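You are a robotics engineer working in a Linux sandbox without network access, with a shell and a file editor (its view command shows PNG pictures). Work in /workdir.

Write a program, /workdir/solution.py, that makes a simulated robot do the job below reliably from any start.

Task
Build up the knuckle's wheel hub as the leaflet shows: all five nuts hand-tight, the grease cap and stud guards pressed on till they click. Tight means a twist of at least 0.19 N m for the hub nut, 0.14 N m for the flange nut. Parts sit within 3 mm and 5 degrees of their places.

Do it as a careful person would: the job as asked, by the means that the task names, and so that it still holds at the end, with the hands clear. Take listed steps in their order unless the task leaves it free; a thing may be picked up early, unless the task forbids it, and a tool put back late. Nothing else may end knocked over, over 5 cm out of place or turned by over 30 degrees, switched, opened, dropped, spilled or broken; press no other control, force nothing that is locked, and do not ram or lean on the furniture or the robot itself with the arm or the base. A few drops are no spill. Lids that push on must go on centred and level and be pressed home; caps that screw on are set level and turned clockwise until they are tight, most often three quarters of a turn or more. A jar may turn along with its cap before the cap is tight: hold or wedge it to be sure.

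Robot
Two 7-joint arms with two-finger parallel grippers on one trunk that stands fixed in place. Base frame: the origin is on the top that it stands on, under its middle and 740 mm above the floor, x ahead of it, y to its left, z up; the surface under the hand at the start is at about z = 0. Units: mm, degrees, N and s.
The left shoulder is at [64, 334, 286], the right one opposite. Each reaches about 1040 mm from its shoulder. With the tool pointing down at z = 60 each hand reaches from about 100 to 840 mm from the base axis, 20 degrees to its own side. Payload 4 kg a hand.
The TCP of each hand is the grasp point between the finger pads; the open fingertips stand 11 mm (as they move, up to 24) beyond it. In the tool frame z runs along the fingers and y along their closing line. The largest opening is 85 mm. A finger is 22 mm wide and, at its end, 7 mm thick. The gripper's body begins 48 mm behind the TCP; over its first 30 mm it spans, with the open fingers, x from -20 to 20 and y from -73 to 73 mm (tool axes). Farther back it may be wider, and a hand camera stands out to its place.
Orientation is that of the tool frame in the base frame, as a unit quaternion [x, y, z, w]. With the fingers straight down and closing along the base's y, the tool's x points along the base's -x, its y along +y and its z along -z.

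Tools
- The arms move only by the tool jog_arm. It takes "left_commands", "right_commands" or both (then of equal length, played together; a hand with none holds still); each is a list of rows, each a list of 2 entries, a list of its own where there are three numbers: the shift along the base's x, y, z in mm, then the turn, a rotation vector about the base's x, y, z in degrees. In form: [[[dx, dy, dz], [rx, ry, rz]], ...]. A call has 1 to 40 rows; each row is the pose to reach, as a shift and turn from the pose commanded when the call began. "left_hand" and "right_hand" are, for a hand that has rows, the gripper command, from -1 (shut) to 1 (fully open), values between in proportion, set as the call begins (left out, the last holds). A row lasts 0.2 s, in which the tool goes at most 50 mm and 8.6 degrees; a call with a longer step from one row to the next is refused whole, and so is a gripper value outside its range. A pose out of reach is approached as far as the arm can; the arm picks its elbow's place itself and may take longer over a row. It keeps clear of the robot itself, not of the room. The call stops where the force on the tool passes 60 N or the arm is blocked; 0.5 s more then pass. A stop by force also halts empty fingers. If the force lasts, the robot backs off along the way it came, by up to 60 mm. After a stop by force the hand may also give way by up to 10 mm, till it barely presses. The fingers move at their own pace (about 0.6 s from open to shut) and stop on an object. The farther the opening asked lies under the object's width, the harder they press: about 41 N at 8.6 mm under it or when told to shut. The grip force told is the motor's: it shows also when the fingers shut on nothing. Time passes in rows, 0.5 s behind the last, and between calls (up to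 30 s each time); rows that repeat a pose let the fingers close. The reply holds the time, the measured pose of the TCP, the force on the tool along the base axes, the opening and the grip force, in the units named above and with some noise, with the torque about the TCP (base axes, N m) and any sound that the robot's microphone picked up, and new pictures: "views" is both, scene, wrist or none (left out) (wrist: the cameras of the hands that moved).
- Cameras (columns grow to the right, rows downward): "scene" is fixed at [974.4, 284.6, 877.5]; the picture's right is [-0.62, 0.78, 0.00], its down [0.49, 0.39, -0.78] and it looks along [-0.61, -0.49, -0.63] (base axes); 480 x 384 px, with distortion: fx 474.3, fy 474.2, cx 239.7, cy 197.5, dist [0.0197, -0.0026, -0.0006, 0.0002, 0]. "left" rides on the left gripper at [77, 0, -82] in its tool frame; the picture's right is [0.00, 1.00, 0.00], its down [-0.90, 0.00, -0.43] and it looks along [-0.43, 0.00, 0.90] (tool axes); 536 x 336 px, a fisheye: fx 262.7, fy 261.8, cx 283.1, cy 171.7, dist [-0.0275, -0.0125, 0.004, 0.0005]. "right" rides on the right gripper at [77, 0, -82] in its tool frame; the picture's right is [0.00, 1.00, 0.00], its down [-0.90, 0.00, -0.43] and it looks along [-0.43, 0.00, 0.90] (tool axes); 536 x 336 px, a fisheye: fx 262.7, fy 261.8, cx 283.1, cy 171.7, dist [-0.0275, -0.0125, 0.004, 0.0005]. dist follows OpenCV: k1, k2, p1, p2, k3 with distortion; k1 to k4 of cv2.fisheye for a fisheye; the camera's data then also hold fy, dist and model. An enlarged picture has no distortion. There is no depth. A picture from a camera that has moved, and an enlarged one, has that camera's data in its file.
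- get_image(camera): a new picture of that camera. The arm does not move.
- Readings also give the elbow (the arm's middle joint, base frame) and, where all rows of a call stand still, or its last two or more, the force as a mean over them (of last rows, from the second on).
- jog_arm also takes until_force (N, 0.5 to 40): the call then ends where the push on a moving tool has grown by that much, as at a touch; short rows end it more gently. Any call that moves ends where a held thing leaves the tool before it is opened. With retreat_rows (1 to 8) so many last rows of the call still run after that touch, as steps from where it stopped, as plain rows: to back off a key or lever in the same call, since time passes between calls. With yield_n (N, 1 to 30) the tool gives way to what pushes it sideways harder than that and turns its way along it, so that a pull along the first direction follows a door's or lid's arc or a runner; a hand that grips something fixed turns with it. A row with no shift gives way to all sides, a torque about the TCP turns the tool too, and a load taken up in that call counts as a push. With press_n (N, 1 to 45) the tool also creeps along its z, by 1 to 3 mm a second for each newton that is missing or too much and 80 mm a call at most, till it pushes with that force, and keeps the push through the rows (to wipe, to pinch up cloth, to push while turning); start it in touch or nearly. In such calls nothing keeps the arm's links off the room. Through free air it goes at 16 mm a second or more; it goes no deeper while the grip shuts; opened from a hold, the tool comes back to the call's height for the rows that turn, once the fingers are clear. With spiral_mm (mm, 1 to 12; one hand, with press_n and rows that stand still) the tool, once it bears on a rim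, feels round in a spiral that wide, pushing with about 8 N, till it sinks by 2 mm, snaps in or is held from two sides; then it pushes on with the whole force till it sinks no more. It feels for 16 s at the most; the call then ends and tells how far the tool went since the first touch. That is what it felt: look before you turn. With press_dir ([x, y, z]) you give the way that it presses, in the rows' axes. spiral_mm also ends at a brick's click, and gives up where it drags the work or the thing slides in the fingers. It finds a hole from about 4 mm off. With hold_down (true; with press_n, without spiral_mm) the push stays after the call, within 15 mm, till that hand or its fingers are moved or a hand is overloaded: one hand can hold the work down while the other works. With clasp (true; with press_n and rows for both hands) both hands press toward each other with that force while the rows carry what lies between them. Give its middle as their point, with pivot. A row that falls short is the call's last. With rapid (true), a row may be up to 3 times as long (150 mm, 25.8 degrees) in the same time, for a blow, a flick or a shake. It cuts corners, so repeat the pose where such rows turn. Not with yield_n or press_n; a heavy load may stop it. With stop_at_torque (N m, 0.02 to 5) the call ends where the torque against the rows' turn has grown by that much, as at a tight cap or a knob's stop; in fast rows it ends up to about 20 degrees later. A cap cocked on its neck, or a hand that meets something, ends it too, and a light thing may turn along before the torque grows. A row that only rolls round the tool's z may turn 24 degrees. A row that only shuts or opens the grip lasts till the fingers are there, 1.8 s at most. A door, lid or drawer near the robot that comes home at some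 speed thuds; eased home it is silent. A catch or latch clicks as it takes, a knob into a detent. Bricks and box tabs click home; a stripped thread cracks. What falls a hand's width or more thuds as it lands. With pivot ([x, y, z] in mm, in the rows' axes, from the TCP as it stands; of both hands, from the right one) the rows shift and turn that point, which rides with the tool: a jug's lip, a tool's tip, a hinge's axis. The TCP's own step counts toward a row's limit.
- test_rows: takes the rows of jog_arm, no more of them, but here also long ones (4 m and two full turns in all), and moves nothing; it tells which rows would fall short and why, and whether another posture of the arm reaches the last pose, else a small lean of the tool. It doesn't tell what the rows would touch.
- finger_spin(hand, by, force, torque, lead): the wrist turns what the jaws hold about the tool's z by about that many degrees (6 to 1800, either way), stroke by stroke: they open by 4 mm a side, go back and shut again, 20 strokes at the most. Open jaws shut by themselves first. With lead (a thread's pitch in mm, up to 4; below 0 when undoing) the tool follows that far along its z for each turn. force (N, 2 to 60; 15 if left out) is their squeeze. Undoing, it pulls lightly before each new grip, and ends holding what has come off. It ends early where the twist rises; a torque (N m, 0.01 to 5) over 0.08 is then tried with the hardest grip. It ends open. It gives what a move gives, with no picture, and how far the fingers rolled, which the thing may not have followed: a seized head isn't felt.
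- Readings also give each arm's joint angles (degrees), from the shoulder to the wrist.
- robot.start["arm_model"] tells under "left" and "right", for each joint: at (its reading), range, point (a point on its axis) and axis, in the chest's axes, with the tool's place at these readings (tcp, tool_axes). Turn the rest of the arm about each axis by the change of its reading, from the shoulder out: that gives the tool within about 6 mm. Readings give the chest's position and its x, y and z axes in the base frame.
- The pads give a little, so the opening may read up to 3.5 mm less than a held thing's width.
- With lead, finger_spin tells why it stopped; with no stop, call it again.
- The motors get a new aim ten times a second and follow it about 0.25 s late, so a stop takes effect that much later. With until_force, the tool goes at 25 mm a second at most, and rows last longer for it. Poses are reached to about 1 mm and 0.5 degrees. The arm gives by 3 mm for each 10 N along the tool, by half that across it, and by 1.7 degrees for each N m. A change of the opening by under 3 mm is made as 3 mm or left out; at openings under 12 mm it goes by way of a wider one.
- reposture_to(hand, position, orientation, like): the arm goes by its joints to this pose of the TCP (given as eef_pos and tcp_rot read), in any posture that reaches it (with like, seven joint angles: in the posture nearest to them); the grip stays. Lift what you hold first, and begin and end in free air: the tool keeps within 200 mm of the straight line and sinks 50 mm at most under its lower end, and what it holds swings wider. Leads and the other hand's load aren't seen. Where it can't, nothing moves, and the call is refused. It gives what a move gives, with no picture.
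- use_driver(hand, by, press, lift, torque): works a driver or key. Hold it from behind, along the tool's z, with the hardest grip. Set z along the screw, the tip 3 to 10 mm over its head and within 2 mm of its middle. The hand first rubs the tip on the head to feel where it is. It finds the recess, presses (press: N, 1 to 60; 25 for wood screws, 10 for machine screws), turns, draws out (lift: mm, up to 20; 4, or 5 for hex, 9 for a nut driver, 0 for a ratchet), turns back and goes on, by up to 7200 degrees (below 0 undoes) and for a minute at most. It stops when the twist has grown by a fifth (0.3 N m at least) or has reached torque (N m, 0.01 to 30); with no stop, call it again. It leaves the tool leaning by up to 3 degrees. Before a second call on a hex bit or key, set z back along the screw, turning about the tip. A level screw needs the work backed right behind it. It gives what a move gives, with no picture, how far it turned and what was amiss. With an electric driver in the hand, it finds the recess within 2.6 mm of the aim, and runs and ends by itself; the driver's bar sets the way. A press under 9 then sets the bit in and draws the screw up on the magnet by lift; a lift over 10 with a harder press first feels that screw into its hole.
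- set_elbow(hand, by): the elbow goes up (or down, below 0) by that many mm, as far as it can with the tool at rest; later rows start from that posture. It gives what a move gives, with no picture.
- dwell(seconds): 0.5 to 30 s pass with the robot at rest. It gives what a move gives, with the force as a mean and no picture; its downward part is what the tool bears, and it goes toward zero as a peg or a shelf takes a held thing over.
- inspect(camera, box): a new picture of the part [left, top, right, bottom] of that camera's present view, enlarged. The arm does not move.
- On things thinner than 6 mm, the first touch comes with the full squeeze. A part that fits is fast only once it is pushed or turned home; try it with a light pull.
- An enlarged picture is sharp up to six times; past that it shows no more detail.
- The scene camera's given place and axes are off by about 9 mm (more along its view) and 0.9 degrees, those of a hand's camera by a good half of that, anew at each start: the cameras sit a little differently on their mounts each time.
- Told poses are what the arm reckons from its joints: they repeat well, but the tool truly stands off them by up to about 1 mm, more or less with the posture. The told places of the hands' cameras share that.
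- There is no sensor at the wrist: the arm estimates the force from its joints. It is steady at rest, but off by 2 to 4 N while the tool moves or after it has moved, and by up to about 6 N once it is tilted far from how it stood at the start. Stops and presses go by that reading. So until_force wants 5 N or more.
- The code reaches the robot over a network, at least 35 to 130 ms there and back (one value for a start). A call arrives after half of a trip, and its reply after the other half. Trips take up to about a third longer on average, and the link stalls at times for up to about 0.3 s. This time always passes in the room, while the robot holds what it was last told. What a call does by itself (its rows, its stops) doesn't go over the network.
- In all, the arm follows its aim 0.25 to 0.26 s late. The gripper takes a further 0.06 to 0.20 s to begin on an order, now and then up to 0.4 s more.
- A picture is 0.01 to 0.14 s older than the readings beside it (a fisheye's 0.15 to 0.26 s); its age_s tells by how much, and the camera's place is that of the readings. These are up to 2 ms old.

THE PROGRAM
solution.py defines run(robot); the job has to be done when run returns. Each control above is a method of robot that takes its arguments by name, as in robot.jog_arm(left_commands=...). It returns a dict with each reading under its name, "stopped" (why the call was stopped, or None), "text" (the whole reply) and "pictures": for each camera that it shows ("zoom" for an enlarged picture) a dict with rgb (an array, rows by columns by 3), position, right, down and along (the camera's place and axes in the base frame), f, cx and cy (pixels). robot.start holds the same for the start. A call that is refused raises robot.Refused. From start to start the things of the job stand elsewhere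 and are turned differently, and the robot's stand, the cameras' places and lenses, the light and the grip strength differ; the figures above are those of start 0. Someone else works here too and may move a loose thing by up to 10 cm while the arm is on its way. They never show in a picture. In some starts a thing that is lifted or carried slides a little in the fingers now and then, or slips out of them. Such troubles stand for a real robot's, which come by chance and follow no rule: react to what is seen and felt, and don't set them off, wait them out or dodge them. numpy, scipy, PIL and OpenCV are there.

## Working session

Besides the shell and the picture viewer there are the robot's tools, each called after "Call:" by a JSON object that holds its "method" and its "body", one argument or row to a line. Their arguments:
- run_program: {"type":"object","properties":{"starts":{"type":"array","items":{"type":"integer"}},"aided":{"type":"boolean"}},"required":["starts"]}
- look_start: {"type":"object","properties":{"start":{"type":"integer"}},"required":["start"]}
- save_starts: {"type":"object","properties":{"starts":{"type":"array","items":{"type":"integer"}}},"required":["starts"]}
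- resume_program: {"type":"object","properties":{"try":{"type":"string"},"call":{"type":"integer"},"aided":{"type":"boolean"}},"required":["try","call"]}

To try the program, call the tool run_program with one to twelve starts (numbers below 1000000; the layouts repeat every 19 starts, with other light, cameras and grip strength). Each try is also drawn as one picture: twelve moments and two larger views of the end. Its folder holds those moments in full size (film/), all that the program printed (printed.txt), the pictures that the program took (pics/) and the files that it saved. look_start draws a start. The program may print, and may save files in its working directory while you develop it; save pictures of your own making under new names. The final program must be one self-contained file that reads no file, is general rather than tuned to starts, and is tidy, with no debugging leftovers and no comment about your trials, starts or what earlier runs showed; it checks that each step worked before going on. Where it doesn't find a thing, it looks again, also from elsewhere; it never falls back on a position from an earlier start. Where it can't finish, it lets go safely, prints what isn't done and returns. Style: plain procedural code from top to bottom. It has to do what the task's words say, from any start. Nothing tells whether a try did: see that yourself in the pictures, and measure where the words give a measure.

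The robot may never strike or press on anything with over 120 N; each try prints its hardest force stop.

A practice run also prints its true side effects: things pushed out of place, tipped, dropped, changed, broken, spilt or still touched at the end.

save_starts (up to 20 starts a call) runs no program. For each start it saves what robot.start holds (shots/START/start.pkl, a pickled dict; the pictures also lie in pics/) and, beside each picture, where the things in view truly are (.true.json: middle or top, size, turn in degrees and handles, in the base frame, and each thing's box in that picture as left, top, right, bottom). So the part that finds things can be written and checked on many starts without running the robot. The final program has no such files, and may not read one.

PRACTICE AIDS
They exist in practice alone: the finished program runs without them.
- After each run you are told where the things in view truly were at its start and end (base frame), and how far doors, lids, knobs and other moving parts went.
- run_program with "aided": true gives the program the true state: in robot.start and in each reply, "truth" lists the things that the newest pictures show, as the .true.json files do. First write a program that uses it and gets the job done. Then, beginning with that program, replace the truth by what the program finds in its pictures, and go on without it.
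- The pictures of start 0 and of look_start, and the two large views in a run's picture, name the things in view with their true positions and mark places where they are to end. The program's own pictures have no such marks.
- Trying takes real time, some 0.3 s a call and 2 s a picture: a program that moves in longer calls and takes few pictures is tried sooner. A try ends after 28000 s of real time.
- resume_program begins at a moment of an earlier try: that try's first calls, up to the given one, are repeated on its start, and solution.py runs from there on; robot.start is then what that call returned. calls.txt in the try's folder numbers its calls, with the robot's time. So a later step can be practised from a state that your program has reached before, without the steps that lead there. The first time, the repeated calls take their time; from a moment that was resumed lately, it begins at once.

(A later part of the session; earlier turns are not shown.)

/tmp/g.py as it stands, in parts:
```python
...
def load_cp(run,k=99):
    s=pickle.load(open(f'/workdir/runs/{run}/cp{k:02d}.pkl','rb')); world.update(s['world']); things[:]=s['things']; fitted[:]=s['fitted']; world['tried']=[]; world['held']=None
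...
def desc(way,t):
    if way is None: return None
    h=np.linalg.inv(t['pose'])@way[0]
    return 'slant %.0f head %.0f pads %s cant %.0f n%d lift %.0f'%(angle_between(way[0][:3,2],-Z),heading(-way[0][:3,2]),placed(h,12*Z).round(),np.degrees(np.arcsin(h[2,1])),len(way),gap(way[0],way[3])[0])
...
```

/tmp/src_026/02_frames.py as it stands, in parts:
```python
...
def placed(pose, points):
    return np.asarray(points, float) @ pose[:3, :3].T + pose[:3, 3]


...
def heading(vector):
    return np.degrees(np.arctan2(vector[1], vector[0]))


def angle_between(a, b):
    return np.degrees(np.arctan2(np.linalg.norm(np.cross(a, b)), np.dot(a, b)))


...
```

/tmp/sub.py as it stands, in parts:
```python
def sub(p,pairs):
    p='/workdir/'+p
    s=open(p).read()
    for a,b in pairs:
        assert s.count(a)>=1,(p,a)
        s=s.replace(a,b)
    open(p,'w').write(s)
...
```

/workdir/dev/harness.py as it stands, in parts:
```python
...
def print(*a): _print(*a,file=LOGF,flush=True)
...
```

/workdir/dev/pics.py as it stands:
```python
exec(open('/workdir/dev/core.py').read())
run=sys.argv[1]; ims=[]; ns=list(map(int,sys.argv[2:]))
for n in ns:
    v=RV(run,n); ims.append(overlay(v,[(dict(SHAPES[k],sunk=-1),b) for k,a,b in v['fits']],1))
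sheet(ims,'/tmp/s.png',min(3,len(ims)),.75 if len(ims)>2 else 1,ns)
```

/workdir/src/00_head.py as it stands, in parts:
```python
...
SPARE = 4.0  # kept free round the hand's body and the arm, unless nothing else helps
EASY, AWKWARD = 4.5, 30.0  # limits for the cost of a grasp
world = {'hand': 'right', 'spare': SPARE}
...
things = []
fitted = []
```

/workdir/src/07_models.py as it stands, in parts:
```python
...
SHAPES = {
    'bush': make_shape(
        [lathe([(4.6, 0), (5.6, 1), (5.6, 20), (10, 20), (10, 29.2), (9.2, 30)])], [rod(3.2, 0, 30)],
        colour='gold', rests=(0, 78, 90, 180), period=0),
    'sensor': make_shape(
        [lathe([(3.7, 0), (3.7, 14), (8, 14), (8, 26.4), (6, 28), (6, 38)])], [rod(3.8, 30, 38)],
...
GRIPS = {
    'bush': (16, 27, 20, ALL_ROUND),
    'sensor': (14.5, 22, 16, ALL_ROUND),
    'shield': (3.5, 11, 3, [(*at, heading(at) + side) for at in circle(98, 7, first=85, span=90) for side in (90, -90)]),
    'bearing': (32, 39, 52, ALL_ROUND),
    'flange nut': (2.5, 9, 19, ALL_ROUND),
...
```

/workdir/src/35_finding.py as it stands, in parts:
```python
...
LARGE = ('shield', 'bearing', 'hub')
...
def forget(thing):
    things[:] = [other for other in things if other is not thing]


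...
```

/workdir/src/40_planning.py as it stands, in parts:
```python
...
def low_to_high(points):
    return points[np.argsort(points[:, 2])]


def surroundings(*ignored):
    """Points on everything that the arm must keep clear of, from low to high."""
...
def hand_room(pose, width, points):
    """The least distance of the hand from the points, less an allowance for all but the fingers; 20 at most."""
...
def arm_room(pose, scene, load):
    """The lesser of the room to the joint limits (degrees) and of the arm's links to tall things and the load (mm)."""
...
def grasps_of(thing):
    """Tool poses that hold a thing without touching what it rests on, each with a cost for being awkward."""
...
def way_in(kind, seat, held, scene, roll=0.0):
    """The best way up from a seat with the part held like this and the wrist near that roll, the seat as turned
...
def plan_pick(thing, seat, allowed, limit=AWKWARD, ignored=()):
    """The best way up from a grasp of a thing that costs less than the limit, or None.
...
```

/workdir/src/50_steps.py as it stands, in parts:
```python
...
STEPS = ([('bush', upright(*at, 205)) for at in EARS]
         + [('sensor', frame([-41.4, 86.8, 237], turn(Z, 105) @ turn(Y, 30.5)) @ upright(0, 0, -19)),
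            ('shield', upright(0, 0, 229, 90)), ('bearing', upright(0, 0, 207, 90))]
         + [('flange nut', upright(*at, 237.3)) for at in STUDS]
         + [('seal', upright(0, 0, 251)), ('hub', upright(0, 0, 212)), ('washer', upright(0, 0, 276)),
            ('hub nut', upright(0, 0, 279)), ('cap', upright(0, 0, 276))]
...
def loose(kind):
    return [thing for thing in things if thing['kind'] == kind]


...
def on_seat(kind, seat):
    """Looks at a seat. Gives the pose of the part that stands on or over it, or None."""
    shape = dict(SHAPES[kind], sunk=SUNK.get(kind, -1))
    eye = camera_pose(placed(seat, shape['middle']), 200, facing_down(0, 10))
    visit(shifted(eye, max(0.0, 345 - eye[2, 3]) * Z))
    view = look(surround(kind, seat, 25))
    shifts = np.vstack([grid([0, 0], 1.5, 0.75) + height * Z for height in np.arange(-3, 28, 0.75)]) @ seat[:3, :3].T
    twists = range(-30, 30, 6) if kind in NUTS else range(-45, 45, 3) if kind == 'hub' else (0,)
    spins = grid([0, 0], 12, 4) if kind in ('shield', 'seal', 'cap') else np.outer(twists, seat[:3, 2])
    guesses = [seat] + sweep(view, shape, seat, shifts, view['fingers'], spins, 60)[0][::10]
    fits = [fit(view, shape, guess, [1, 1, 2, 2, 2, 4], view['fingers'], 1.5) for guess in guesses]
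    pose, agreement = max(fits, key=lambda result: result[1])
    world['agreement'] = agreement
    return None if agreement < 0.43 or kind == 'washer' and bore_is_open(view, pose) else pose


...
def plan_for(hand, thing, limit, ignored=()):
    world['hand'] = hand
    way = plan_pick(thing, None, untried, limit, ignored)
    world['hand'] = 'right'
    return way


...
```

```bash
cd /workdir; export OMP_NUM_THREADS=1 OPENBLAS_NUM_THREADS=1; python3 - <<'EOF'
exec(open('/tmp/sub.py').read())
sub('src/50_steps.py',[("    return None if agreement < 0.43 or kind","    least = 0.42 if kind in LARGE + ('flange nut', 'washer') else 0.5\n    return None if agreement < least or kind")])
EOF
cat > /tmp/plan_all.py <<'EOF'
exec(open('/tmp/g.py').read())
for run in sys.argv[1:]:
    load_cp(run,0); world['spare']=SPARE; msg=[]; T=time.time()
    for kind,seat in STEPS:
        seat=world['knuckle']@seat; choice=sorted(loose(kind),key=lambda t:-t['pose'][2,2].round(1)); res=None; t0=time.time()
        if not choice: msg.append(kind+' none'); continue
        for limit in (EASY,AWKWARD):
            for t in choice:
                way=plan_pick(t,seat,untried,limit)
                if way: res=('R',limit,t,way); break
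            if res: break
            for t in choice:
                way=plan_for('left',t,limit)
                if way: res=('L',limit,t,way); break
                others=[o for o in things if o is not t and o['kind'] in GRIPS]
                way=plan_for('right',t,limit,others) or plan_for('left',t,limit,others)
                if way: res=('C',limit,t,way); break
            if res: break
        if res is None: msg.append(kind+' FAIL'); t=choice[0]
        else:
            h,limit,t,way=res; held=np.linalg.inv(way[0])@t['pose']; serves=way_in(kind,seat,held,surroundings(t))[0] is not None
            if h!='R' or limit!=EASY or not serves or kind=='hub' or angle_between(way[0][:3,2],-Z)>24: msg.append(f"{kind} {h}{'' if limit==EASY else '!'} {t['pose'][:2,3].round().astype(int)} tilt {angle_between(t['pose'][:3,2],Z):.0f} {desc(way,t).split(' n')[0]}{'' if serves else ' REGRASP'} {time.time()-t0:.0f}s")
        forget(t); fitted.append(dict(kind=kind,pose=seat))
    print(run,int(run.split('start')[1])%19,'%.0fs'%(time.time()-T)); [print('    ',m) for m in msg]
EOF
python3 - <<'EOF'
import glob,os
d={}
for f in sorted(glob.glob('/workdir/runs/02[0-6]_*/cp00.pkl')): d[int(f.split('start')[1].split('/')[0])%19]=f.split('/')[3]
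r=[d[k] for k in sorted(d)]; print(len(r)); open('/tmp/r1','w').write(' '.join(r[:10])); open('/tmp/r2','w').write(' '.join(r[10:]))
EOF
(python3 /tmp/plan_all.py $(cat /tmp/r1) > /tmp/o1 2>&1 & python3 /tmp/plan_all.py $(cat /tmp/r2) > /tmp/o2 2>&1; wait); cat /tmp/o1 /tmp/o2 | sed 's/  */ /g'
```

```text
17
026_start95 0 163s
 bush FAIL
 sensor L! [ 233 -256] tilt 0 slant 34 head 134 pads [-0. 0. 36.] cant -22 85s
 flange nut C [65 48] tilt 0 slant 35 head 38 pads [ 1. 0. 19.] cant -0 17s
 seal R [ 416 -386] tilt 0 slant 30 head -15 pads [-2. 0. 13.] cant 0 4s
 hub R [144 -13] tilt 0 slant 0 head -7 pads [-0. 0. 44.] cant -0 0s
 hub nut R [ 91 -176] tilt 0 slant 30 head 39 pads [ 0. 0. 18.] cant -0 2s
 guard R [ 407 -227] tilt 0 slant 35 head 0 pads [ 1. -0. 19.] cant -0 9s
022_start39 1 90s
 bush R [ 79 -174] tilt 0 slant 25 head 75 pads [ 0. 0. 32.] cant 0 2s
 sensor R! [194 176] tilt 180 slant 50 head 0 pads [-1. -0. 21.] cant 0 REGRASP 3s
 flange nut R! [ 293 -160] tilt 0 slant 30 head 103 pads [-1. 5. 18.] cant 0 44s
 hub R [408 -73] tilt 0 slant 0 head 159 pads [ 0. -0. 44.] cant 0 0s
 cap R [ 420 -288] tilt 0 slant 25 head -0 pads [-0. 0. 17.] cant -0 3s
026_start59 2 33s
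 sensor R [222 69] tilt 91 slant 46 head 82 pads [-11. 0. 23.] cant -0 0s
 hub R [233 -57] tilt 0 slant 15 head 175 pads [ 1. 0. 47.] cant 0 1s
 cap L [ 83 -102] tilt 0 slant 10 head -30 pads [-0. 0. 15.] cant 0 6s
 guard R [ 405 -184] tilt 0 slant 30 head -0 pads [ 1. -0. 19.] cant 0 6s
022_start41 3 32s
 sensor R! [465 -26] tilt 180 slant 50 head -15 pads [-1. -0. -0.] cant 0 REGRASP 12s
 hub R [155 -87] tilt 0 slant 10 head 26 pads [-1. 0. 46.] cant 0 1s
022_start42 4 29s
 bush R [ 429 -249] tilt 0 slant 30 head -15 pads [ 0. -0. 32.] cant 0 4s
 bush R [ 419 -397] tilt 0 slant 25 head -45 pads [ 0. -0. 32.] cant -0 3s
 flange nut R [144 8] tilt 0 slant 25 head 60 pads [ 0. 0. 18.] cant 0 4s
 seal none
 hub R [156 -76] tilt 0 slant 5 head 83 pads [-0. -0. 45.] cant -0 0s
022_start43 5 36s
 flange nut R [ 415 -314] tilt 0 slant 30 head -26 pads [ 0. -0. 18.] cant 0 4s
 hub R [ 128 -141] tilt 0 slant 15 head 111 pads [-0. -1. 47.] cant 0 1s
 guard R [ 417 -242] tilt 0 slant 30 head -30 pads [ 0. -0. 19.] cant 0 8s
026_start63 6 55s
 bush R [ 421 -284] tilt 0 slant 25 head 0 pads [ 0. 0. 32.] cant -0 3s
 bush R [ 89 -10] tilt 0 slant 25 head 0 pads [ 0. 0. 32.] cant 0 3s
 flange nut R [ 433 -231] tilt 0 slant 25 head 34 pads [ 0. 0. 18.] cant 0 4s
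 flange nut L [ 179 -163] tilt 0 slant 0 head 2 pads [ 4. 4. 15.] cant 0 10s
 hub R [214 -65] tilt 0 slant 0 head -106 pads [-0. 0. 44.] cant -0 0s
 washer R! [214 85] tilt 0 slant 0 head -95 pads [0. 0. 9.] cant 0 14s
 guard R [ 441 -368] tilt 0 slant 25 head -15 pads [ 0. -0. 19.] cant 0 5s
022_start45 7 29s
 sensor R! [486 12] tilt 180 slant 50 head 165 pads [ 1. 0. 21.] cant 0 REGRASP 3s
 hub R [ 107 -138] tilt 0 slant 15 head 58 pads [-1. -0. 47.] cant -0 0s
026_start65 8 57s
 sensor R [ 180 -276] tilt 0 slant 50 head 105 pads [-0. 1. 31.] cant 0 3s
 hub R [262 -34] tilt 0 slant 0 head 60 pads [-0. -0. 44.] cant 0 1s
 guard R [ 420 -210] tilt 0 slant 30 head -15 pads [ 1. -0. 19.] cant 0 7s
 guard L [ 53 -101] tilt 0 slant 20 head -45 pads [ 0. -0. 18.] cant -0 10s
026_start66 9 42s
 bush R [ 56 -239] tilt 0 slant 40 head 75 pads [ 0. 1. 32.] cant -0 3s
 sensor R [ 173 -222] tilt 0 slant 25 head 75 pads [ 0. 0. 30.] cant -0 2s
 flange nut R [ 413 -273] tilt 0 slant 30 head -3 pads [ 0. -0. 18.] cant 0 5s
 flange nut R [ 24 -141] tilt 0 slant 35 head 26 pads [ 1. -0. 19.] cant -0 5s
 hub R! [ 210 -112] tilt 54 slant 32 head 99 pads [ 5. -0. 22.] cant -0 REGRASP 2s
 guard R [ 430 -232] tilt 0 slant 25 head 0 pads [ 0. 0. 19.] cant 0 7s
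026_start67 10 31s
 flange nut L [ 70 -88] tilt 0 slant 10 head -47 pads [ 0. -0. 16.] cant -0 6s
 hub R [ 163 -148] tilt 0 slant 15 head 84 pads [-1. 0. 47.] cant -0 0s
026_start68 11 32s
 sensor R! [274 -3] tilt 89 slant 15 head -38 pads [-9. 0. 22.] cant 0 REGRASP 3s
 flange nut R [106 -88] tilt 0 slant 30 head 20 pads [ 0. -0. 18.] cant -0 3s
 hub R! [ 299 -110] tilt 54 slant 33 head 52 pads [ 5. 0. 14.] cant -0 REGRASP 3s
 guard R [ 421 -257] tilt 0 slant 30 head -15 pads [ 1. -0. 19.] cant -0 6s
026_start69 12 60s
 sensor L [ 204 -286] tilt 0 slant 20 head 135 pads [-4. 4. 30.] cant -0 20s
 flange nut R [ 430 -368] tilt 0 slant 30 head -9 pads [ 0. -0. 18.] cant -0 3s
 hub R! [230 4] tilt 56 slant 46 head -52 pads [ 4. 1. 31.] cant 0 REGRASP 2s
 guard R [ 394 -189] tilt 0 slant 30 head 15 pads [ 1. 0. 27.] cant -0 16s
022_start51 13 39s
 bush none
 sensor R [ 391 -195] tilt 0 slant 40 head 0 pads [ 1. -0. 31.] cant 0 12s
 seal R [ 416 -355] tilt 0 slant 30 head 0 pads [-2. -0. 13.] cant 0 5s
 hub R [164 -97] tilt 0 slant 5 head 31 pads [-0. 0. 45.] cant -0 0s
026_start73 16 57s
 bush R [ 91 -58] tilt 0 slant 25 head 0 pads [ 0. 0. 32.] cant -0 3s
 flange nut R! [ 157 -165] tilt 0 slant 40 head 93 pads [ 1. 5. 19.] cant 0 26s
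 hub R [340 187] tilt 0 slant 0 head 58 pads [-0. 0. 44.] cant 0 0s
026_start74 17 51s
 bush L [103 -39] tilt 0 slant 20 head -60 pads [ 0. -0. 31.] cant -0 11s
 flange nut R [ 404 -201] tilt 0 slant 40 head 16 pads [ 1. -0. 19.] cant 0 6s
 hub R [146 50] tilt 0 slant 0 head -64 pads [ 0. 0. 44.] cant 0 0s
026_start75 18 190s
 flange nut R! [ 378 -161] tilt 0 slant 20 head 91 pads [ 1. 5. 18.] cant -0 45s
 hub R [ 80 -125] tilt 0 slant 10 head 107 pads [ 0. -1. 46.] cant 0 0s
 washer R! [215 85] tilt 0 slant 0 head -86 pads [0. 0. 9.] cant -0 15s
 guard R! [ 263 -167] tilt 0 slant 25 head 105 pads [-0. 0. 27.] cant 0 74s
```

```bash
cd /workdir; export OMP_NUM_THREADS=1 OPENBLAS_NUM_THREADS=1; cat > /tmp/a.py <<'EOF'
exec(open('/tmp/g.py').read())
for run in ('026_start66','026_start68','026_start69'):
    load_cp(run,0); world['spare']=SPARE; t=loose('hub')[0]; things[:]=[o for o in things if o['kind'] not in ('bush','sensor','shield','bearing','flange nut','seal')]
    R=t['pose'][:3,:3]; print(run,'up in hub frame',R[2],heading(R[2]))
    own=low_to_high(placed(t['pose'],SHAPES['hub']['skin'])); sc=surroundings(t)
    for cost,g in sorted(grasps_of(t),key=lambda o:o[0])[:40]:
        h=np.linalg.inv(t['pose'])@g
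        print('%.1f'%cost,'yaw %.0f'%heading(h[:3,1]),'askew %.0f'%angle_between(h[:3,2],-Z),'slant %.0f'%angle_between(g[:3,2],-Z),'own %.1f room %.1f arm %.1f'%(hand_room(g,72,own),hand_room(g,72,sc['points']),arm_room(g,sc,None))) if hand_room(g,72,own)>0.3 or cost<1.9 else 0
EOF
python3 /tmp/a.py; python3 dev/pics.py 026_start66 $(grep -B3 "NEW hub \[" runs/026_start66/trace.txt | grep look | tail -1 | cut -d' ' -f1)
```

```text
026_start66 up in hub frame [-0.8  -0.15  0.59] -169.57887530594
1.5 yaw -75 askew 0 slant 54 own 0.0 room -47.4 arm -48.9
1.5 yaw 105 askew 0 slant 54 own 0.0 room -47.4 arm -48.9
1.5 yaw -75 askew 5 slant 49 own -0.1 room -46.0 arm -42.5
1.5 yaw 105 askew 5 slant 49 own -0.1 room -46.0 arm -42.5
1.6 yaw -75 askew 10 slant 44 own -1.8 room -47.0 arm -30.3
1.6 yaw 105 askew 10 slant 44 own -1.8 room -47.0 arm -30.3
1.7 yaw -90 askew 0 slant 54 own 4.1 room -47.4 arm -48.9
1.7 yaw 90 askew 0 slant 54 own 4.1 room -47.4 arm -2.3
1.7 yaw -75 askew 15 slant 39 own -2.9 room -47.3 arm -36.3
1.7 yaw 105 askew 15 slant 39 own -2.9 room -47.3 arm -36.3
1.8 yaw -90 askew 5 slant 49 own 3.9 room -44.9 arm -48.0
1.8 yaw 90 askew 5 slant 49 own 3.9 room -44.9 arm -48.0
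1.9 yaw -75 askew 20 slant 34 own -3.9 room -47.7 arm -40.0
1.9 yaw 105 askew 20 slant 34 own -3.9 room -47.7 arm -40.0
1.9 yaw -90 askew 10 slant 44 own 3.7 room -47.2 arm -36.0
1.9 yaw 90 askew 10 slant 44 own 3.7 room -47.2 arm -36.0
2.0 yaw -90 askew 15 slant 39 own 2.8 room -47.5 arm -34.5
2.0 yaw 90 askew 15 slant 39 own 2.8 room -47.5 arm -34.5
026_start68 up in hub frame [-0.79  0.14  0.59] 169.65660082705367
1.5 yaw -105 askew 0 slant 54 own 0.0 room -45.9 arm -90.0
1.5 yaw 75 askew 0 slant 54 own 0.0 room -45.9 arm -90.0
1.5 yaw -105 askew 5 slant 49 own -0.2 room -44.4 arm -90.0
1.5 yaw 75 askew 5 slant 49 own -0.2 room -44.4 arm -90.0
1.6 yaw -105 askew 10 slant 44 own -1.8 room -34.2 arm -90.0
1.6 yaw 75 askew 10 slant 44 own -1.8 room -34.2 arm -90.0
1.7 yaw 90 askew 0 slant 54 own 4.1 room -45.9 arm -90.0
1.7 yaw -90 askew 0 slant 54 own 4.1 room -45.9 arm -90.0
1.7 yaw -105 askew 15 slant 39 own -2.7 room -19.3 arm -90.0
1.7 yaw 75 askew 15 slant 39 own -2.7 room -19.3 arm -90.0
1.7 yaw -90 askew 5 slant 49 own 3.9 room -39.6 arm -90.0
1.7 yaw 90 askew 5 slant 49 own 3.9 room -39.6 arm -90.0
1.9 yaw -105 askew 20 slant 34 own -4.0 room -4.0 arm -90.0
1.9 yaw 75 askew 20 slant 34 own -4.0 room -4.0 arm -90.0
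1.9 yaw 90 askew 10 slant 44 own 3.7 room -27.3 arm -90.0
1.9 yaw -90 askew 10 slant 44 own 3.7 room -27.3 arm -90.0
2.0 yaw 90 askew 15 slant 39 own 2.8 room -5.8 arm -90.0
2.0 yaw -90 askew 15 slant 39 own 2.8 room -5.8 arm -90.0
026_start69 up in hub frame [-0.83 -0.    0.56] -179.90362259709127
1.5 yaw -90 askew 5 slant 51 own 3.9 room -11.8 arm -29.2
1.5 yaw 90 askew 5 slant 51 own 3.9 room -11.8 arm -29.2
1.5 yaw -90 askew 10 slant 46 own 3.7 room 7.3 arm -14.4
1.5 yaw 90 askew 10 slant 46 own 3.7 room 7.3 arm -14.4
1.6 yaw -90 askew 0 slant 56 own 3.6 room -24.7 arm -40.1
1.6 yaw 90 askew 0 slant 56 own 4.1 room -24.7 arm -40.1
1.6 yaw -90 askew 15 slant 41 own 2.8 room 20.0 arm 2.8
1.6 yaw 90 askew 15 slant 41 own 2.8 room 20.0 arm 2.8
1.7 yaw -90 askew 20 slant 36 own 0.3 room 20.0 arm 21.4
1.7 yaw 90 askew 20 slant 36 own 0.3 room 20.0 arm 11.3
1.8 yaw -90 askew 25 slant 31 own -2.3 room 20.0 arm 36.4
1.8 yaw 90 askew 25 slant 31 own -2.3 room 20.0 arm 12.1
```

View /tmp/s.png

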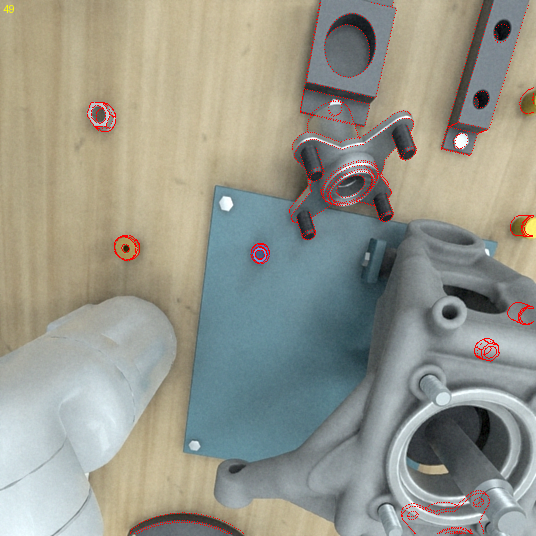

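```bash
cd /workdir; wc -l src/*; cat src/00_head.py src/02_frames.py src/05_shapes.py src/07_models.py
```

```text
   28 src/00_head.py
   56 src/02_frames.py
  127 src/05_shapes.py
  126 src/07_models.py
  199 src/10_motion.py
  164 src/20_camera.py
   64 src/30_knuckle.py
  229 src/35_finding.py
  268 src/40_planning.py
  437 src/50_steps.py
   23 src/60_run.py
 1721 total
import re
from itertools import product

import cv2
import numpy as np
from scipy.ndimage import binary_erosion
from scipy.optimize import least_squares
from scipy.spatial import cKDTree
from scipy.spatial.distance import cdist
from scipy.spatial.transform import Rotation as Rot

X, Y, Z = np.eye(3)
FLIP = np.diag([1.0, -1.0, -1.0])

SHOULDER = {'left': np.array([60.0, 330.0, 285.7]), 'right': np.array([60.0, -330.0, 285.7])}
INWARD = {'left': -1, 'right': 1}
UPPER_ARM, FOREARM, WRIST_TO_TCP = 420.8, 314.4, 309.5
PERCH_HEIGHT = 454.0  # of the wrist over the shoulder
JOINT_LIMITS = np.array([175, 126, 175, 145, 175, 117, 175])

SPARE = 4.0  # kept free round the hand's body and the arm, unless nothing else helps
EASY, AWKWARD = 4.5, 30.0  # limits for the cost of a grasp

world = {'hand': 'right', 'spare': SPARE}
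readings = {}
things = []
fitted = []

# ---------------------------------------------------------------- frames

def turn(axis, degrees):
    """Rotation matrix about an axis."""
    axis = np.asarray(axis, float)
    return Rot.from_rotvec(axis / np.linalg.norm(axis) * degrees, degrees=True).as_matrix()


def frame(place=(0, 0, 0), axes=np.eye(3)):
    pose = np.eye(4)
    pose[:3, :3], pose[:3, 3] = axes, place
    return pose


def upright(x, y, z=0.0, yaw=0.0):
    return frame([x, y, z], turn(Z, yaw))


def facing_down(yaw, lean=0.0):
    """Tool axes with the camera toward yaw and the wrist leaning that way by lean."""
    return turn(Z, yaw) @ turn(Y, lean) @ FLIP


def shifted(pose, shift):
    return frame(pose[:3, 3] + shift, pose[:3, :3])


def placed(pose, points):
    return np.asarray(points, float) @ pose[:3, :3].T + pose[:3, 3]


def wrapped(degrees, period=360.0):
    return (degrees + period / 2) % period - period / 2


def heading(vector):
    return np.degrees(np.arctan2(vector[1], vector[0]))


def angle_between(a, b):
    return np.degrees(np.arctan2(np.linalg.norm(np.cross(a, b)), np.dot(a, b)))


def tipping(start, end):
    """The shortest rotation that takes one direction into another."""
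    axis = np.cross(start, end)
    if np.linalg.norm(axis) < 1e-9:
        axis = np.cross(start, X if abs(start[0]) < 0.9 else Y)
    return turn(axis, angle_between(start, end))


def gap(a, b):
    """Distance and angle between two poses."""
    return np.linalg.norm(a[:3, 3] - b[:3, 3]), np.degrees(Rot.from_matrix(a[:3, :3].T @ b[:3, :3]).magnitude())


# ---------------------------------------------------------------- shapes

def lathe(profile, at=(0, 0)):
    """A round piece from (radius, height) pairs, bottom to top."""
    radii, heights = np.array(profile, float).T
    return dict(at=np.array(at, float), radii=radii, heights=heights)


def rod(radius, low, high, at=(0, 0)):
    return lathe([(radius, low), (radius, high)], at)


def prism(corners, low, high):
    """An upright piece over the convex hull of the corners."""
    corners = cv2.convexHull(np.array(corners, np.float32))[:, 0].astype(float)
    sides = np.roll(corners, -1, 0) - corners
    normals = sides[:, ::-1] * [1, -1] / np.linalg.norm(sides, axis=1)[:, None]
    return dict(corners=corners, normals=normals, limits=(normals * corners).sum(1), heights=np.array([low, high], float))


def block(x0, x1, y0, y1, low, high):
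    return prism([(x0, y0), (x1, y0), (x1, y1), (x0, y1)], low, high)


def circle(radius, count, at=(0, 0), first=0.0, span=None):
    angles = np.radians(first + (np.arange(count) * 360 / count if span is None else np.linspace(0, span, count)))
    return np.array(at) + radius * np.stack([np.cos(angles), np.sin(angles)], 1)


def four(x, y):
    return [(x, y), (-x, y), (-x, -y), (x, -y)]


def within(piece, points):
    z = points[..., 2]
    hit = (z >= piece['heights'][0]) & (z <= piece['heights'][-1])
    flat = points[hit][:, :2]
    if 'radii' in piece:
        hit[hit] = np.hypot(*(flat - piece['at']).T) <= np.interp(z[hit], piece['heights'], piece['radii'])
    else:
        hit[hit] = (flat @ piece['normals'].T <= piece['limits']).all(1)
    return hit


def solid_at(shape, points):
    hit = np.any([within(piece, points) for piece in shape['pieces']], 0)
    for hole in shape['holes']:
        hit[hit] = ~within(hole, points[hit])
    return hit


def lumps_of(piece):
    """A piece as convex lumps, each given by its corners."""
    if 'radii' not in piece:
        return [np.array([(*c, z) for z in piece['heights'] for c in piece['corners']])]
    rims = [[(*c, z) for c in circle(r, 24, piece['at'])] for r, z in zip(piece['radii'], piece['heights'])]
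    return [np.array(a + b) for a, b in zip(rims, rims[1:]) if a[0][2] < b[0][2]]


def lines_of(piece, spacing):
    """Points on the rims and corners of a piece, each with its tangent."""
    rows = []
    if 'radii' in piece:
        for radius, z in zip(piece['radii'], piece['heights']):
            rows += [(*(piece['at'] + radius * c), z, -c[1], c[0], 0)
                     for c in circle(1, max(16, int(2 * np.pi * radius / spacing)), first=z)]
        return np.array(rows)
    low, high = piece['heights']
    for k, (a, b) in enumerate(zip(piece['corners'], np.roll(piece['corners'], -1, 0))):
        length = np.linalg.norm(b - a)
        count = max(1, round(length / spacing))
        rows += [(*(a + (b - a) * (i + 0.5) / count), z, *((b - a) / length), 0) for i in range(count) for z in (low, high)]
        if piece['normals'][k] @ piece['normals'][k - 1] < 0.8:
            rows += [(*a, z, 0, 0, 1) for z in np.arange(low + spacing / 2, high, spacing)]
    return np.array(rows)


def make_shape(pieces, holes=(), spacing=1.0, **facts):
    """A solid with its creases, and a cloud of points that fills it."""
    shape = dict(pieces=pieces, holes=holes, spacing=spacing, **facts)
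    lines = np.vstack([lines_of(piece, spacing) for piece in [*pieces, *holes]])
    points, tangents = lines[:, :3], lines[:, 3:]
    across = np.cross(tangents, np.where(np.abs(tangents[:, 2:]) > 0.9, X, Z))
    ring = circle(1, 24, first=7.5)
    around = ring[:, :1, None] * across + ring[:, 1:, None] * np.cross(tangents, across)
    full = solid_at(shape, points + 0.15 * around)
    share = full.mean(0)
    crease = (share > 0.1) & (share < 0.9) & ((np.abs(share - 0.5) > 0.06) | (points[:, 2] == shape.get('seam')))
    outward = (around * ~full[..., None]).sum(0)[crease]
    shape['creases'] = points[crease], tangents[crease], outward / np.linalg.norm(outward, axis=1)[:, None]
    shape['lumps'] = [lump for piece in pieces for lump in lumps_of(piece)]
    shape['hull'] = np.vstack(shape['lumps'])
    low, high = shape['hull'].min(0), shape['hull'].max(0)
    cell = np.minimum(np.minimum(4.0, 2 * spacing), (high - low) / 10)
    lattice = np.stack(np.meshgrid(*[np.arange(a + c / 2, b, c) for a, b, c in zip(low, high, cell)]), -1)
    inside = solid_at(shape, lattice)
    shape['filling'] = lattice[inside]
    skin = np.vstack([shape['creases'][0], lattice[inside & ~binary_erosion(inside)]])
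    shape['skin'] = skin[np.unique(np.round(skin / (1.5 * spacing + 0.5)), axis=0, return_index=True)[1]]
    shape['painted'] = shape['filling'][shape['filling'][:, 2] > shape.get('bare', 0)]
    shape['middle'], shape['size'] = (low + high) / 2, high - low
    return shape


def edges_from(shape, eye):
    """The creases and outlines that an eye (in the shape's frame) sees, as points and tangents."""
    points, tangents, outward = ([part] for part in shape['creases'])
    for piece in shape['pieces']:
        if 'radii' not in piece:
            continue
        toward = eye[:2] - piece['at']
        for k in np.flatnonzero(np.diff(piece['radii']) == 0):
            radius = piece['radii'][k]
            z = np.arange(piece['heights'][k] + shape['spacing'] / 2, piece['heights'][k + 1], shape['spacing'])
            if radius >= np.linalg.norm(toward):
                continue
            spread = np.degrees(np.arccos(radius / np.linalg.norm(toward)))
            for side in circle(1, 2, first=heading(toward) - spread, span=2 * spread):
                points.append(np.c_[np.tile(piece['at'] + radius * side, (len(z), 1)), z])
                tangents.append(np.tile(Z, (len(z), 1)))
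                outward.append(np.tile([*side, 0], (len(z), 1)))
    points, tangents, outward = np.vstack(points), np.vstack(tangents), np.vstack(outward)
    rays = (eye - points) / np.linalg.norm(eye - points, axis=1)[:, None]
    steps = np.r_[np.geomspace(0.3, 10, 16), np.arange(13, 0.8 * np.linalg.norm(shape['size']), 3)]
    seen = ~solid_at(shape, points + 0.12 * outward + steps[:, None, None] * rays).any(0)
    seen &= (np.abs((rays * tangents).sum(1)) < 0.97) & (points[:, 2] >= shape.get('sunk', -1))
    return points[seen], tangents[seen]

# ---------------------------------------------------------------- the things of the job

def eared(radius, ears, ear_radius, root, low, high):
    """A round flange with tapering ears."""
    return [rod(radius, low, high)] + [
        prism([*circle(ear_radius, 20, at), *circle(root, 2, first=heading(at) + 90)], low, high) for at in ears]


def hexagon(across_flats, low, high, at=(0, 0), first=0.0):
    return prism(circle(across_flats / np.sqrt(3), 6, at, first), low, high)


def mirrored(corners, low, high):
    return prism(corners + [(-x, y) for x, y in corners], low, high)


def bolted(half_x, half_y):
    """The foot plate of a fixture with its two bolts."""
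    return [block(-half_x, half_x, -half_y, half_y, 0, 4)] + [rod(5.4, 4, 8, (0, s * (half_y - 7.6))) for s in (1, -1)]


STUDS = four(36, 43)
WHEEL_STUDS = four(34.6, 34.6)
EARS = [(90, 66), (90, -62)]

# A part's frame has z along its axis, pointing up once it is fitted. "rests" are the tilts at which it can lie
# on the bench; "period" is the turn after which it looks the same (0 for round parts).
SHAPES = {
    'bush': make_shape(
        [lathe([(4.6, 0), (5.6, 1), (5.6, 20), (10, 20), (10, 29.2), (9.2, 30)])], [rod(3.2, 0, 30)],
        colour='gold', rests=(0, 78, 90, 180), period=0),
    'sensor': make_shape(
        [lathe([(3.7, 0), (3.7, 14), (8, 14), (8, 26.4), (6, 28), (6, 38)])], [rod(3.8, 30, 38)],
        colour='blue', bare=14, rests=(0, 90, 180), period=0),
    'shield': make_shape(
        [rod(68, 0, 2), prism([(0, 0), *circle(99.2, 33, first=50, span=160)], 0, 16)],
        [rod(39, 0, 2), rod(96.8, 2, 16)] + [rod(5.7, 0, 2, at[::-1]) for at in STUDS], 2.5,
        colour='grey', rests=(0,), period=360),
    'bearing': make_shape(
        [lathe([(31, 0), (31, 25.3), (26, 25.3), (26, 43), (25.2, 44), (21.7, 44), (21.7, 47.2), (21.1, 48)])]
        + eared(39, [at[::-1] for at in STUDS], 12, 24, 25.3, 30.6),
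        [rod(18.5, 0, 48)] + [rod(5.7, 25.3, 30.6, at[::-1]) for at in STUDS], 2.0,
        colour='grey', rests=(0, 180), period=180),
    'flange nut': make_shape(
        [lathe([(10.5, 0), (10.5, 0.5), (8.4, 2.4)]), hexagon(16.6, 1.5, 13, first=30)], [rod(6, 0, 13)],
        colour='grey', rests=(0, 90, 180), period=60),
    'seal': make_shape([rod(28.5, 0, 8)], [rod(22, 0, 8)], 2.0, colour='red', rests=(0,), period=0),
    'hub': make_shape(
        [lathe([(18, 0), (18, 48), (23, 48), (23, 61.7), (22.2, 62.5), (19, 62.5), (19, 66)])]
        + eared(30.1, WHEEL_STUDS, 10.4, 19.8, 48, 54.4) + [lathe([(6, 54), (6, 74.4), (4.6, 76.2)], at) for at in WHEEL_STUDS],
        [rod(11.5, 0, 64.3), rod(17.2, 64.3, 66)], 2.0, colour='grey', rests=(0, 57, 180), period=90),
    'washer': make_shape([rod(16, 0, 3)], [rod(8.5, 0, 3)], 1.5, colour='bright', rests=(0,), period=0),
    'hub nut': make_shape([hexagon(24, 0, 13, first=30)], [rod(8.6, 0, 13)], colour='gold', rests=(0, 90), period=60),
    'cap': make_shape(
        [lathe([(21.6, 0), (21.6, 21), (20, 24)])], [rod(19.6, 0, 20)], 1.5, colour='grey', rests=(0, 90, 180), period=0),
    'guard': make_shape(
        [lathe([(8.55, 0), (8.55, 22.1), (8.55, 23.9), (7.45, 25.1)])], [lathe([(7.1, 0), (6.15, 1), (6.15, 22)])],
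        colour='yellow', seam=22.1, rests=(0, 90, 180), period=0),
    'hub holder': make_shape(
        [block(-28, 28, -28, 28, 4, 28)] + bolted(28, 44), [rod(19.3, 4, 28)], 2.0,
        colour='grey', rests=(0,), period=180, level=4.0),
    'rack': make_shape(
        [block(-13, 13, -60, 60, 4, 27)] + bolted(13, 76), [rod(5.5, 7, 27, (0, y)) for y in (-42, 0, 42)], 2.0,
        colour='grey', rests=(0,), period=180),
    'washer rest': make_shape(
        [block(-15, 15, -7, 7, 4, 12)] + bolted(17.5, 24), [], 1.5,
        colour='grey', rests=(0,), period=180, level=12.0),
}
NUTS = ('flange nut', 'hub nut')
FIXTURES = ('hub holder', 'rack', 'washer rest')

SPINDLE = make_shape([lathe([(11, 232), (11, 271), (8, 275.8), (8, 290.3), (6.6, 292)])]
                     + [lathe([(5, 232), (5, 250.2), (3.6, 252)], at) for at in STUDS])
PLATE = make_shape([block(-190, 68, -139, 126, 0, 10)], spacing=3.0)
KNUCKLE = make_shape(
    [rod(7, 10, 16, (x, y)) for x in (-178, 57) for y in (-126, 113)]
    + [rod(25, 10, 150), rod(15, 10, 165, (25, -115)), block(-58, 58, 68, 110, 10, 42), rod(60, 226, 229),
       mirrored([(14, 129), (30, 122), (42, 95), (42, 55)], 40, 80), mirrored([(30, 120), (47, 106), (52, 30)], 80, 104),
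       mirrored([(42, 113), (55, 95), (56, 20)], 104, 135), mirrored([(48, 105), (57, 90), (60, 0)], 135, 170),
       prism([(-56, 94), (56, 94), (80, 50), (80, -60), (55, -80), (-66, -80), (-75, -20)], 150, 224),
       prism([(-149, -62), (-149, -100), (-60, -85), (-60, 5)], 150, 195),
       prism([(-112, -48), (-100, -74), (-60, -80), (-60, 0)], 195, 214),
       prism([(-40, -85), (55, -75), (50, -143), (5, -143)], 160, 216)]
    + [rod(16, 186, 224, at) for at in EARS], spacing=3.0)
TRUNK = make_shape(
    [rod(54, 0, 85), block(-110, 76, -37, 37, 80, 108), rod(25, 100, 800, (8, 0))]
    + [lathe([(48, 0), (48, 150), (72, 210), (72, 340)], at[:2]) for at in SHOULDER.values()], spacing=4.0)
IDLE_ARM = make_shape([rod(70, 55, 300)], spacing=12.0)

# How a part is held: the height of the fingertips on it from above, the height at which it is held from the side,
# its width, and the places (x, y, turn of the hand).
ALL_ROUND = [(0, 0, yaw) for yaw in range(0, 360, 15)]
GRIPS = {
    'bush': (16, 27, 20, ALL_ROUND),
    'sensor': (14.5, 22, 16, ALL_ROUND),
    'shield': (3.5, 11, 3, [(*at, heading(at) + side) for at in circle(98, 7, first=85, span=90) for side in (90, -90)]),
    'bearing': (32, 39, 52, ALL_ROUND),
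    'flange nut': (2.5, 9, 19, ALL_ROUND),
    'seal': (1.0, 5, 57, ALL_ROUND),
    'hub': (38, 30, 62, ALL_ROUND),
    'washer': (-2, 0, 32, ALL_ROUND),
    'hub nut': (2, 9, 26, ALL_ROUND),
    'cap': (3, 14, 43, ALL_ROUND),
    'guard': (3, 15, 17, ALL_ROUND),
}
LEDGES = {'bush': 20, 'washer': 3.4}  # how low the fingertips can go on a seated part, where it is less than in its grip
PINCH = 13
BENCH = np.array([[-50.0, -990.0], [512.0, 390.0]])


def tip_reach(width):
    """How far the fingertips stand beyond the TCP at this opening."""
    return 24.2 - 0.94 * (57.15 - np.sqrt(57.15 ** 2 - (width / 2 - 4.9) ** 2))


def gripper_boxes(width):
    """The hand as boxes in the tool frame: low and high corners."""
    half, tip = width / 2, tip_reach(width)
    finger = [(11, half, half + 7, tip - 38, tip), (11, half, half + 13.5, tip - 46, tip - 6),
              (15, half - 1, half + 26, tip - 50, tip - 39), (16, half - 1, min(half + 43, 74), tip - 66, tip - 45),
              (20, half - 1, min(half + 58, 74), -80, tip - 64)]
    boxes = [[(-x, min(s * a, s * b), low), (x, max(s * a, s * b), high)] for x, a, b, low, high in finger for s in (1, -1)]
    return np.array(boxes + [[(-20, -45, -102), (20, 45, -48)], [(-56, -20, -125), (-20, 20, -84)],
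                             [(30, -24, -130), (101, 24, -84)], [(30, -48, -180), (82, 48, -148)]])
```

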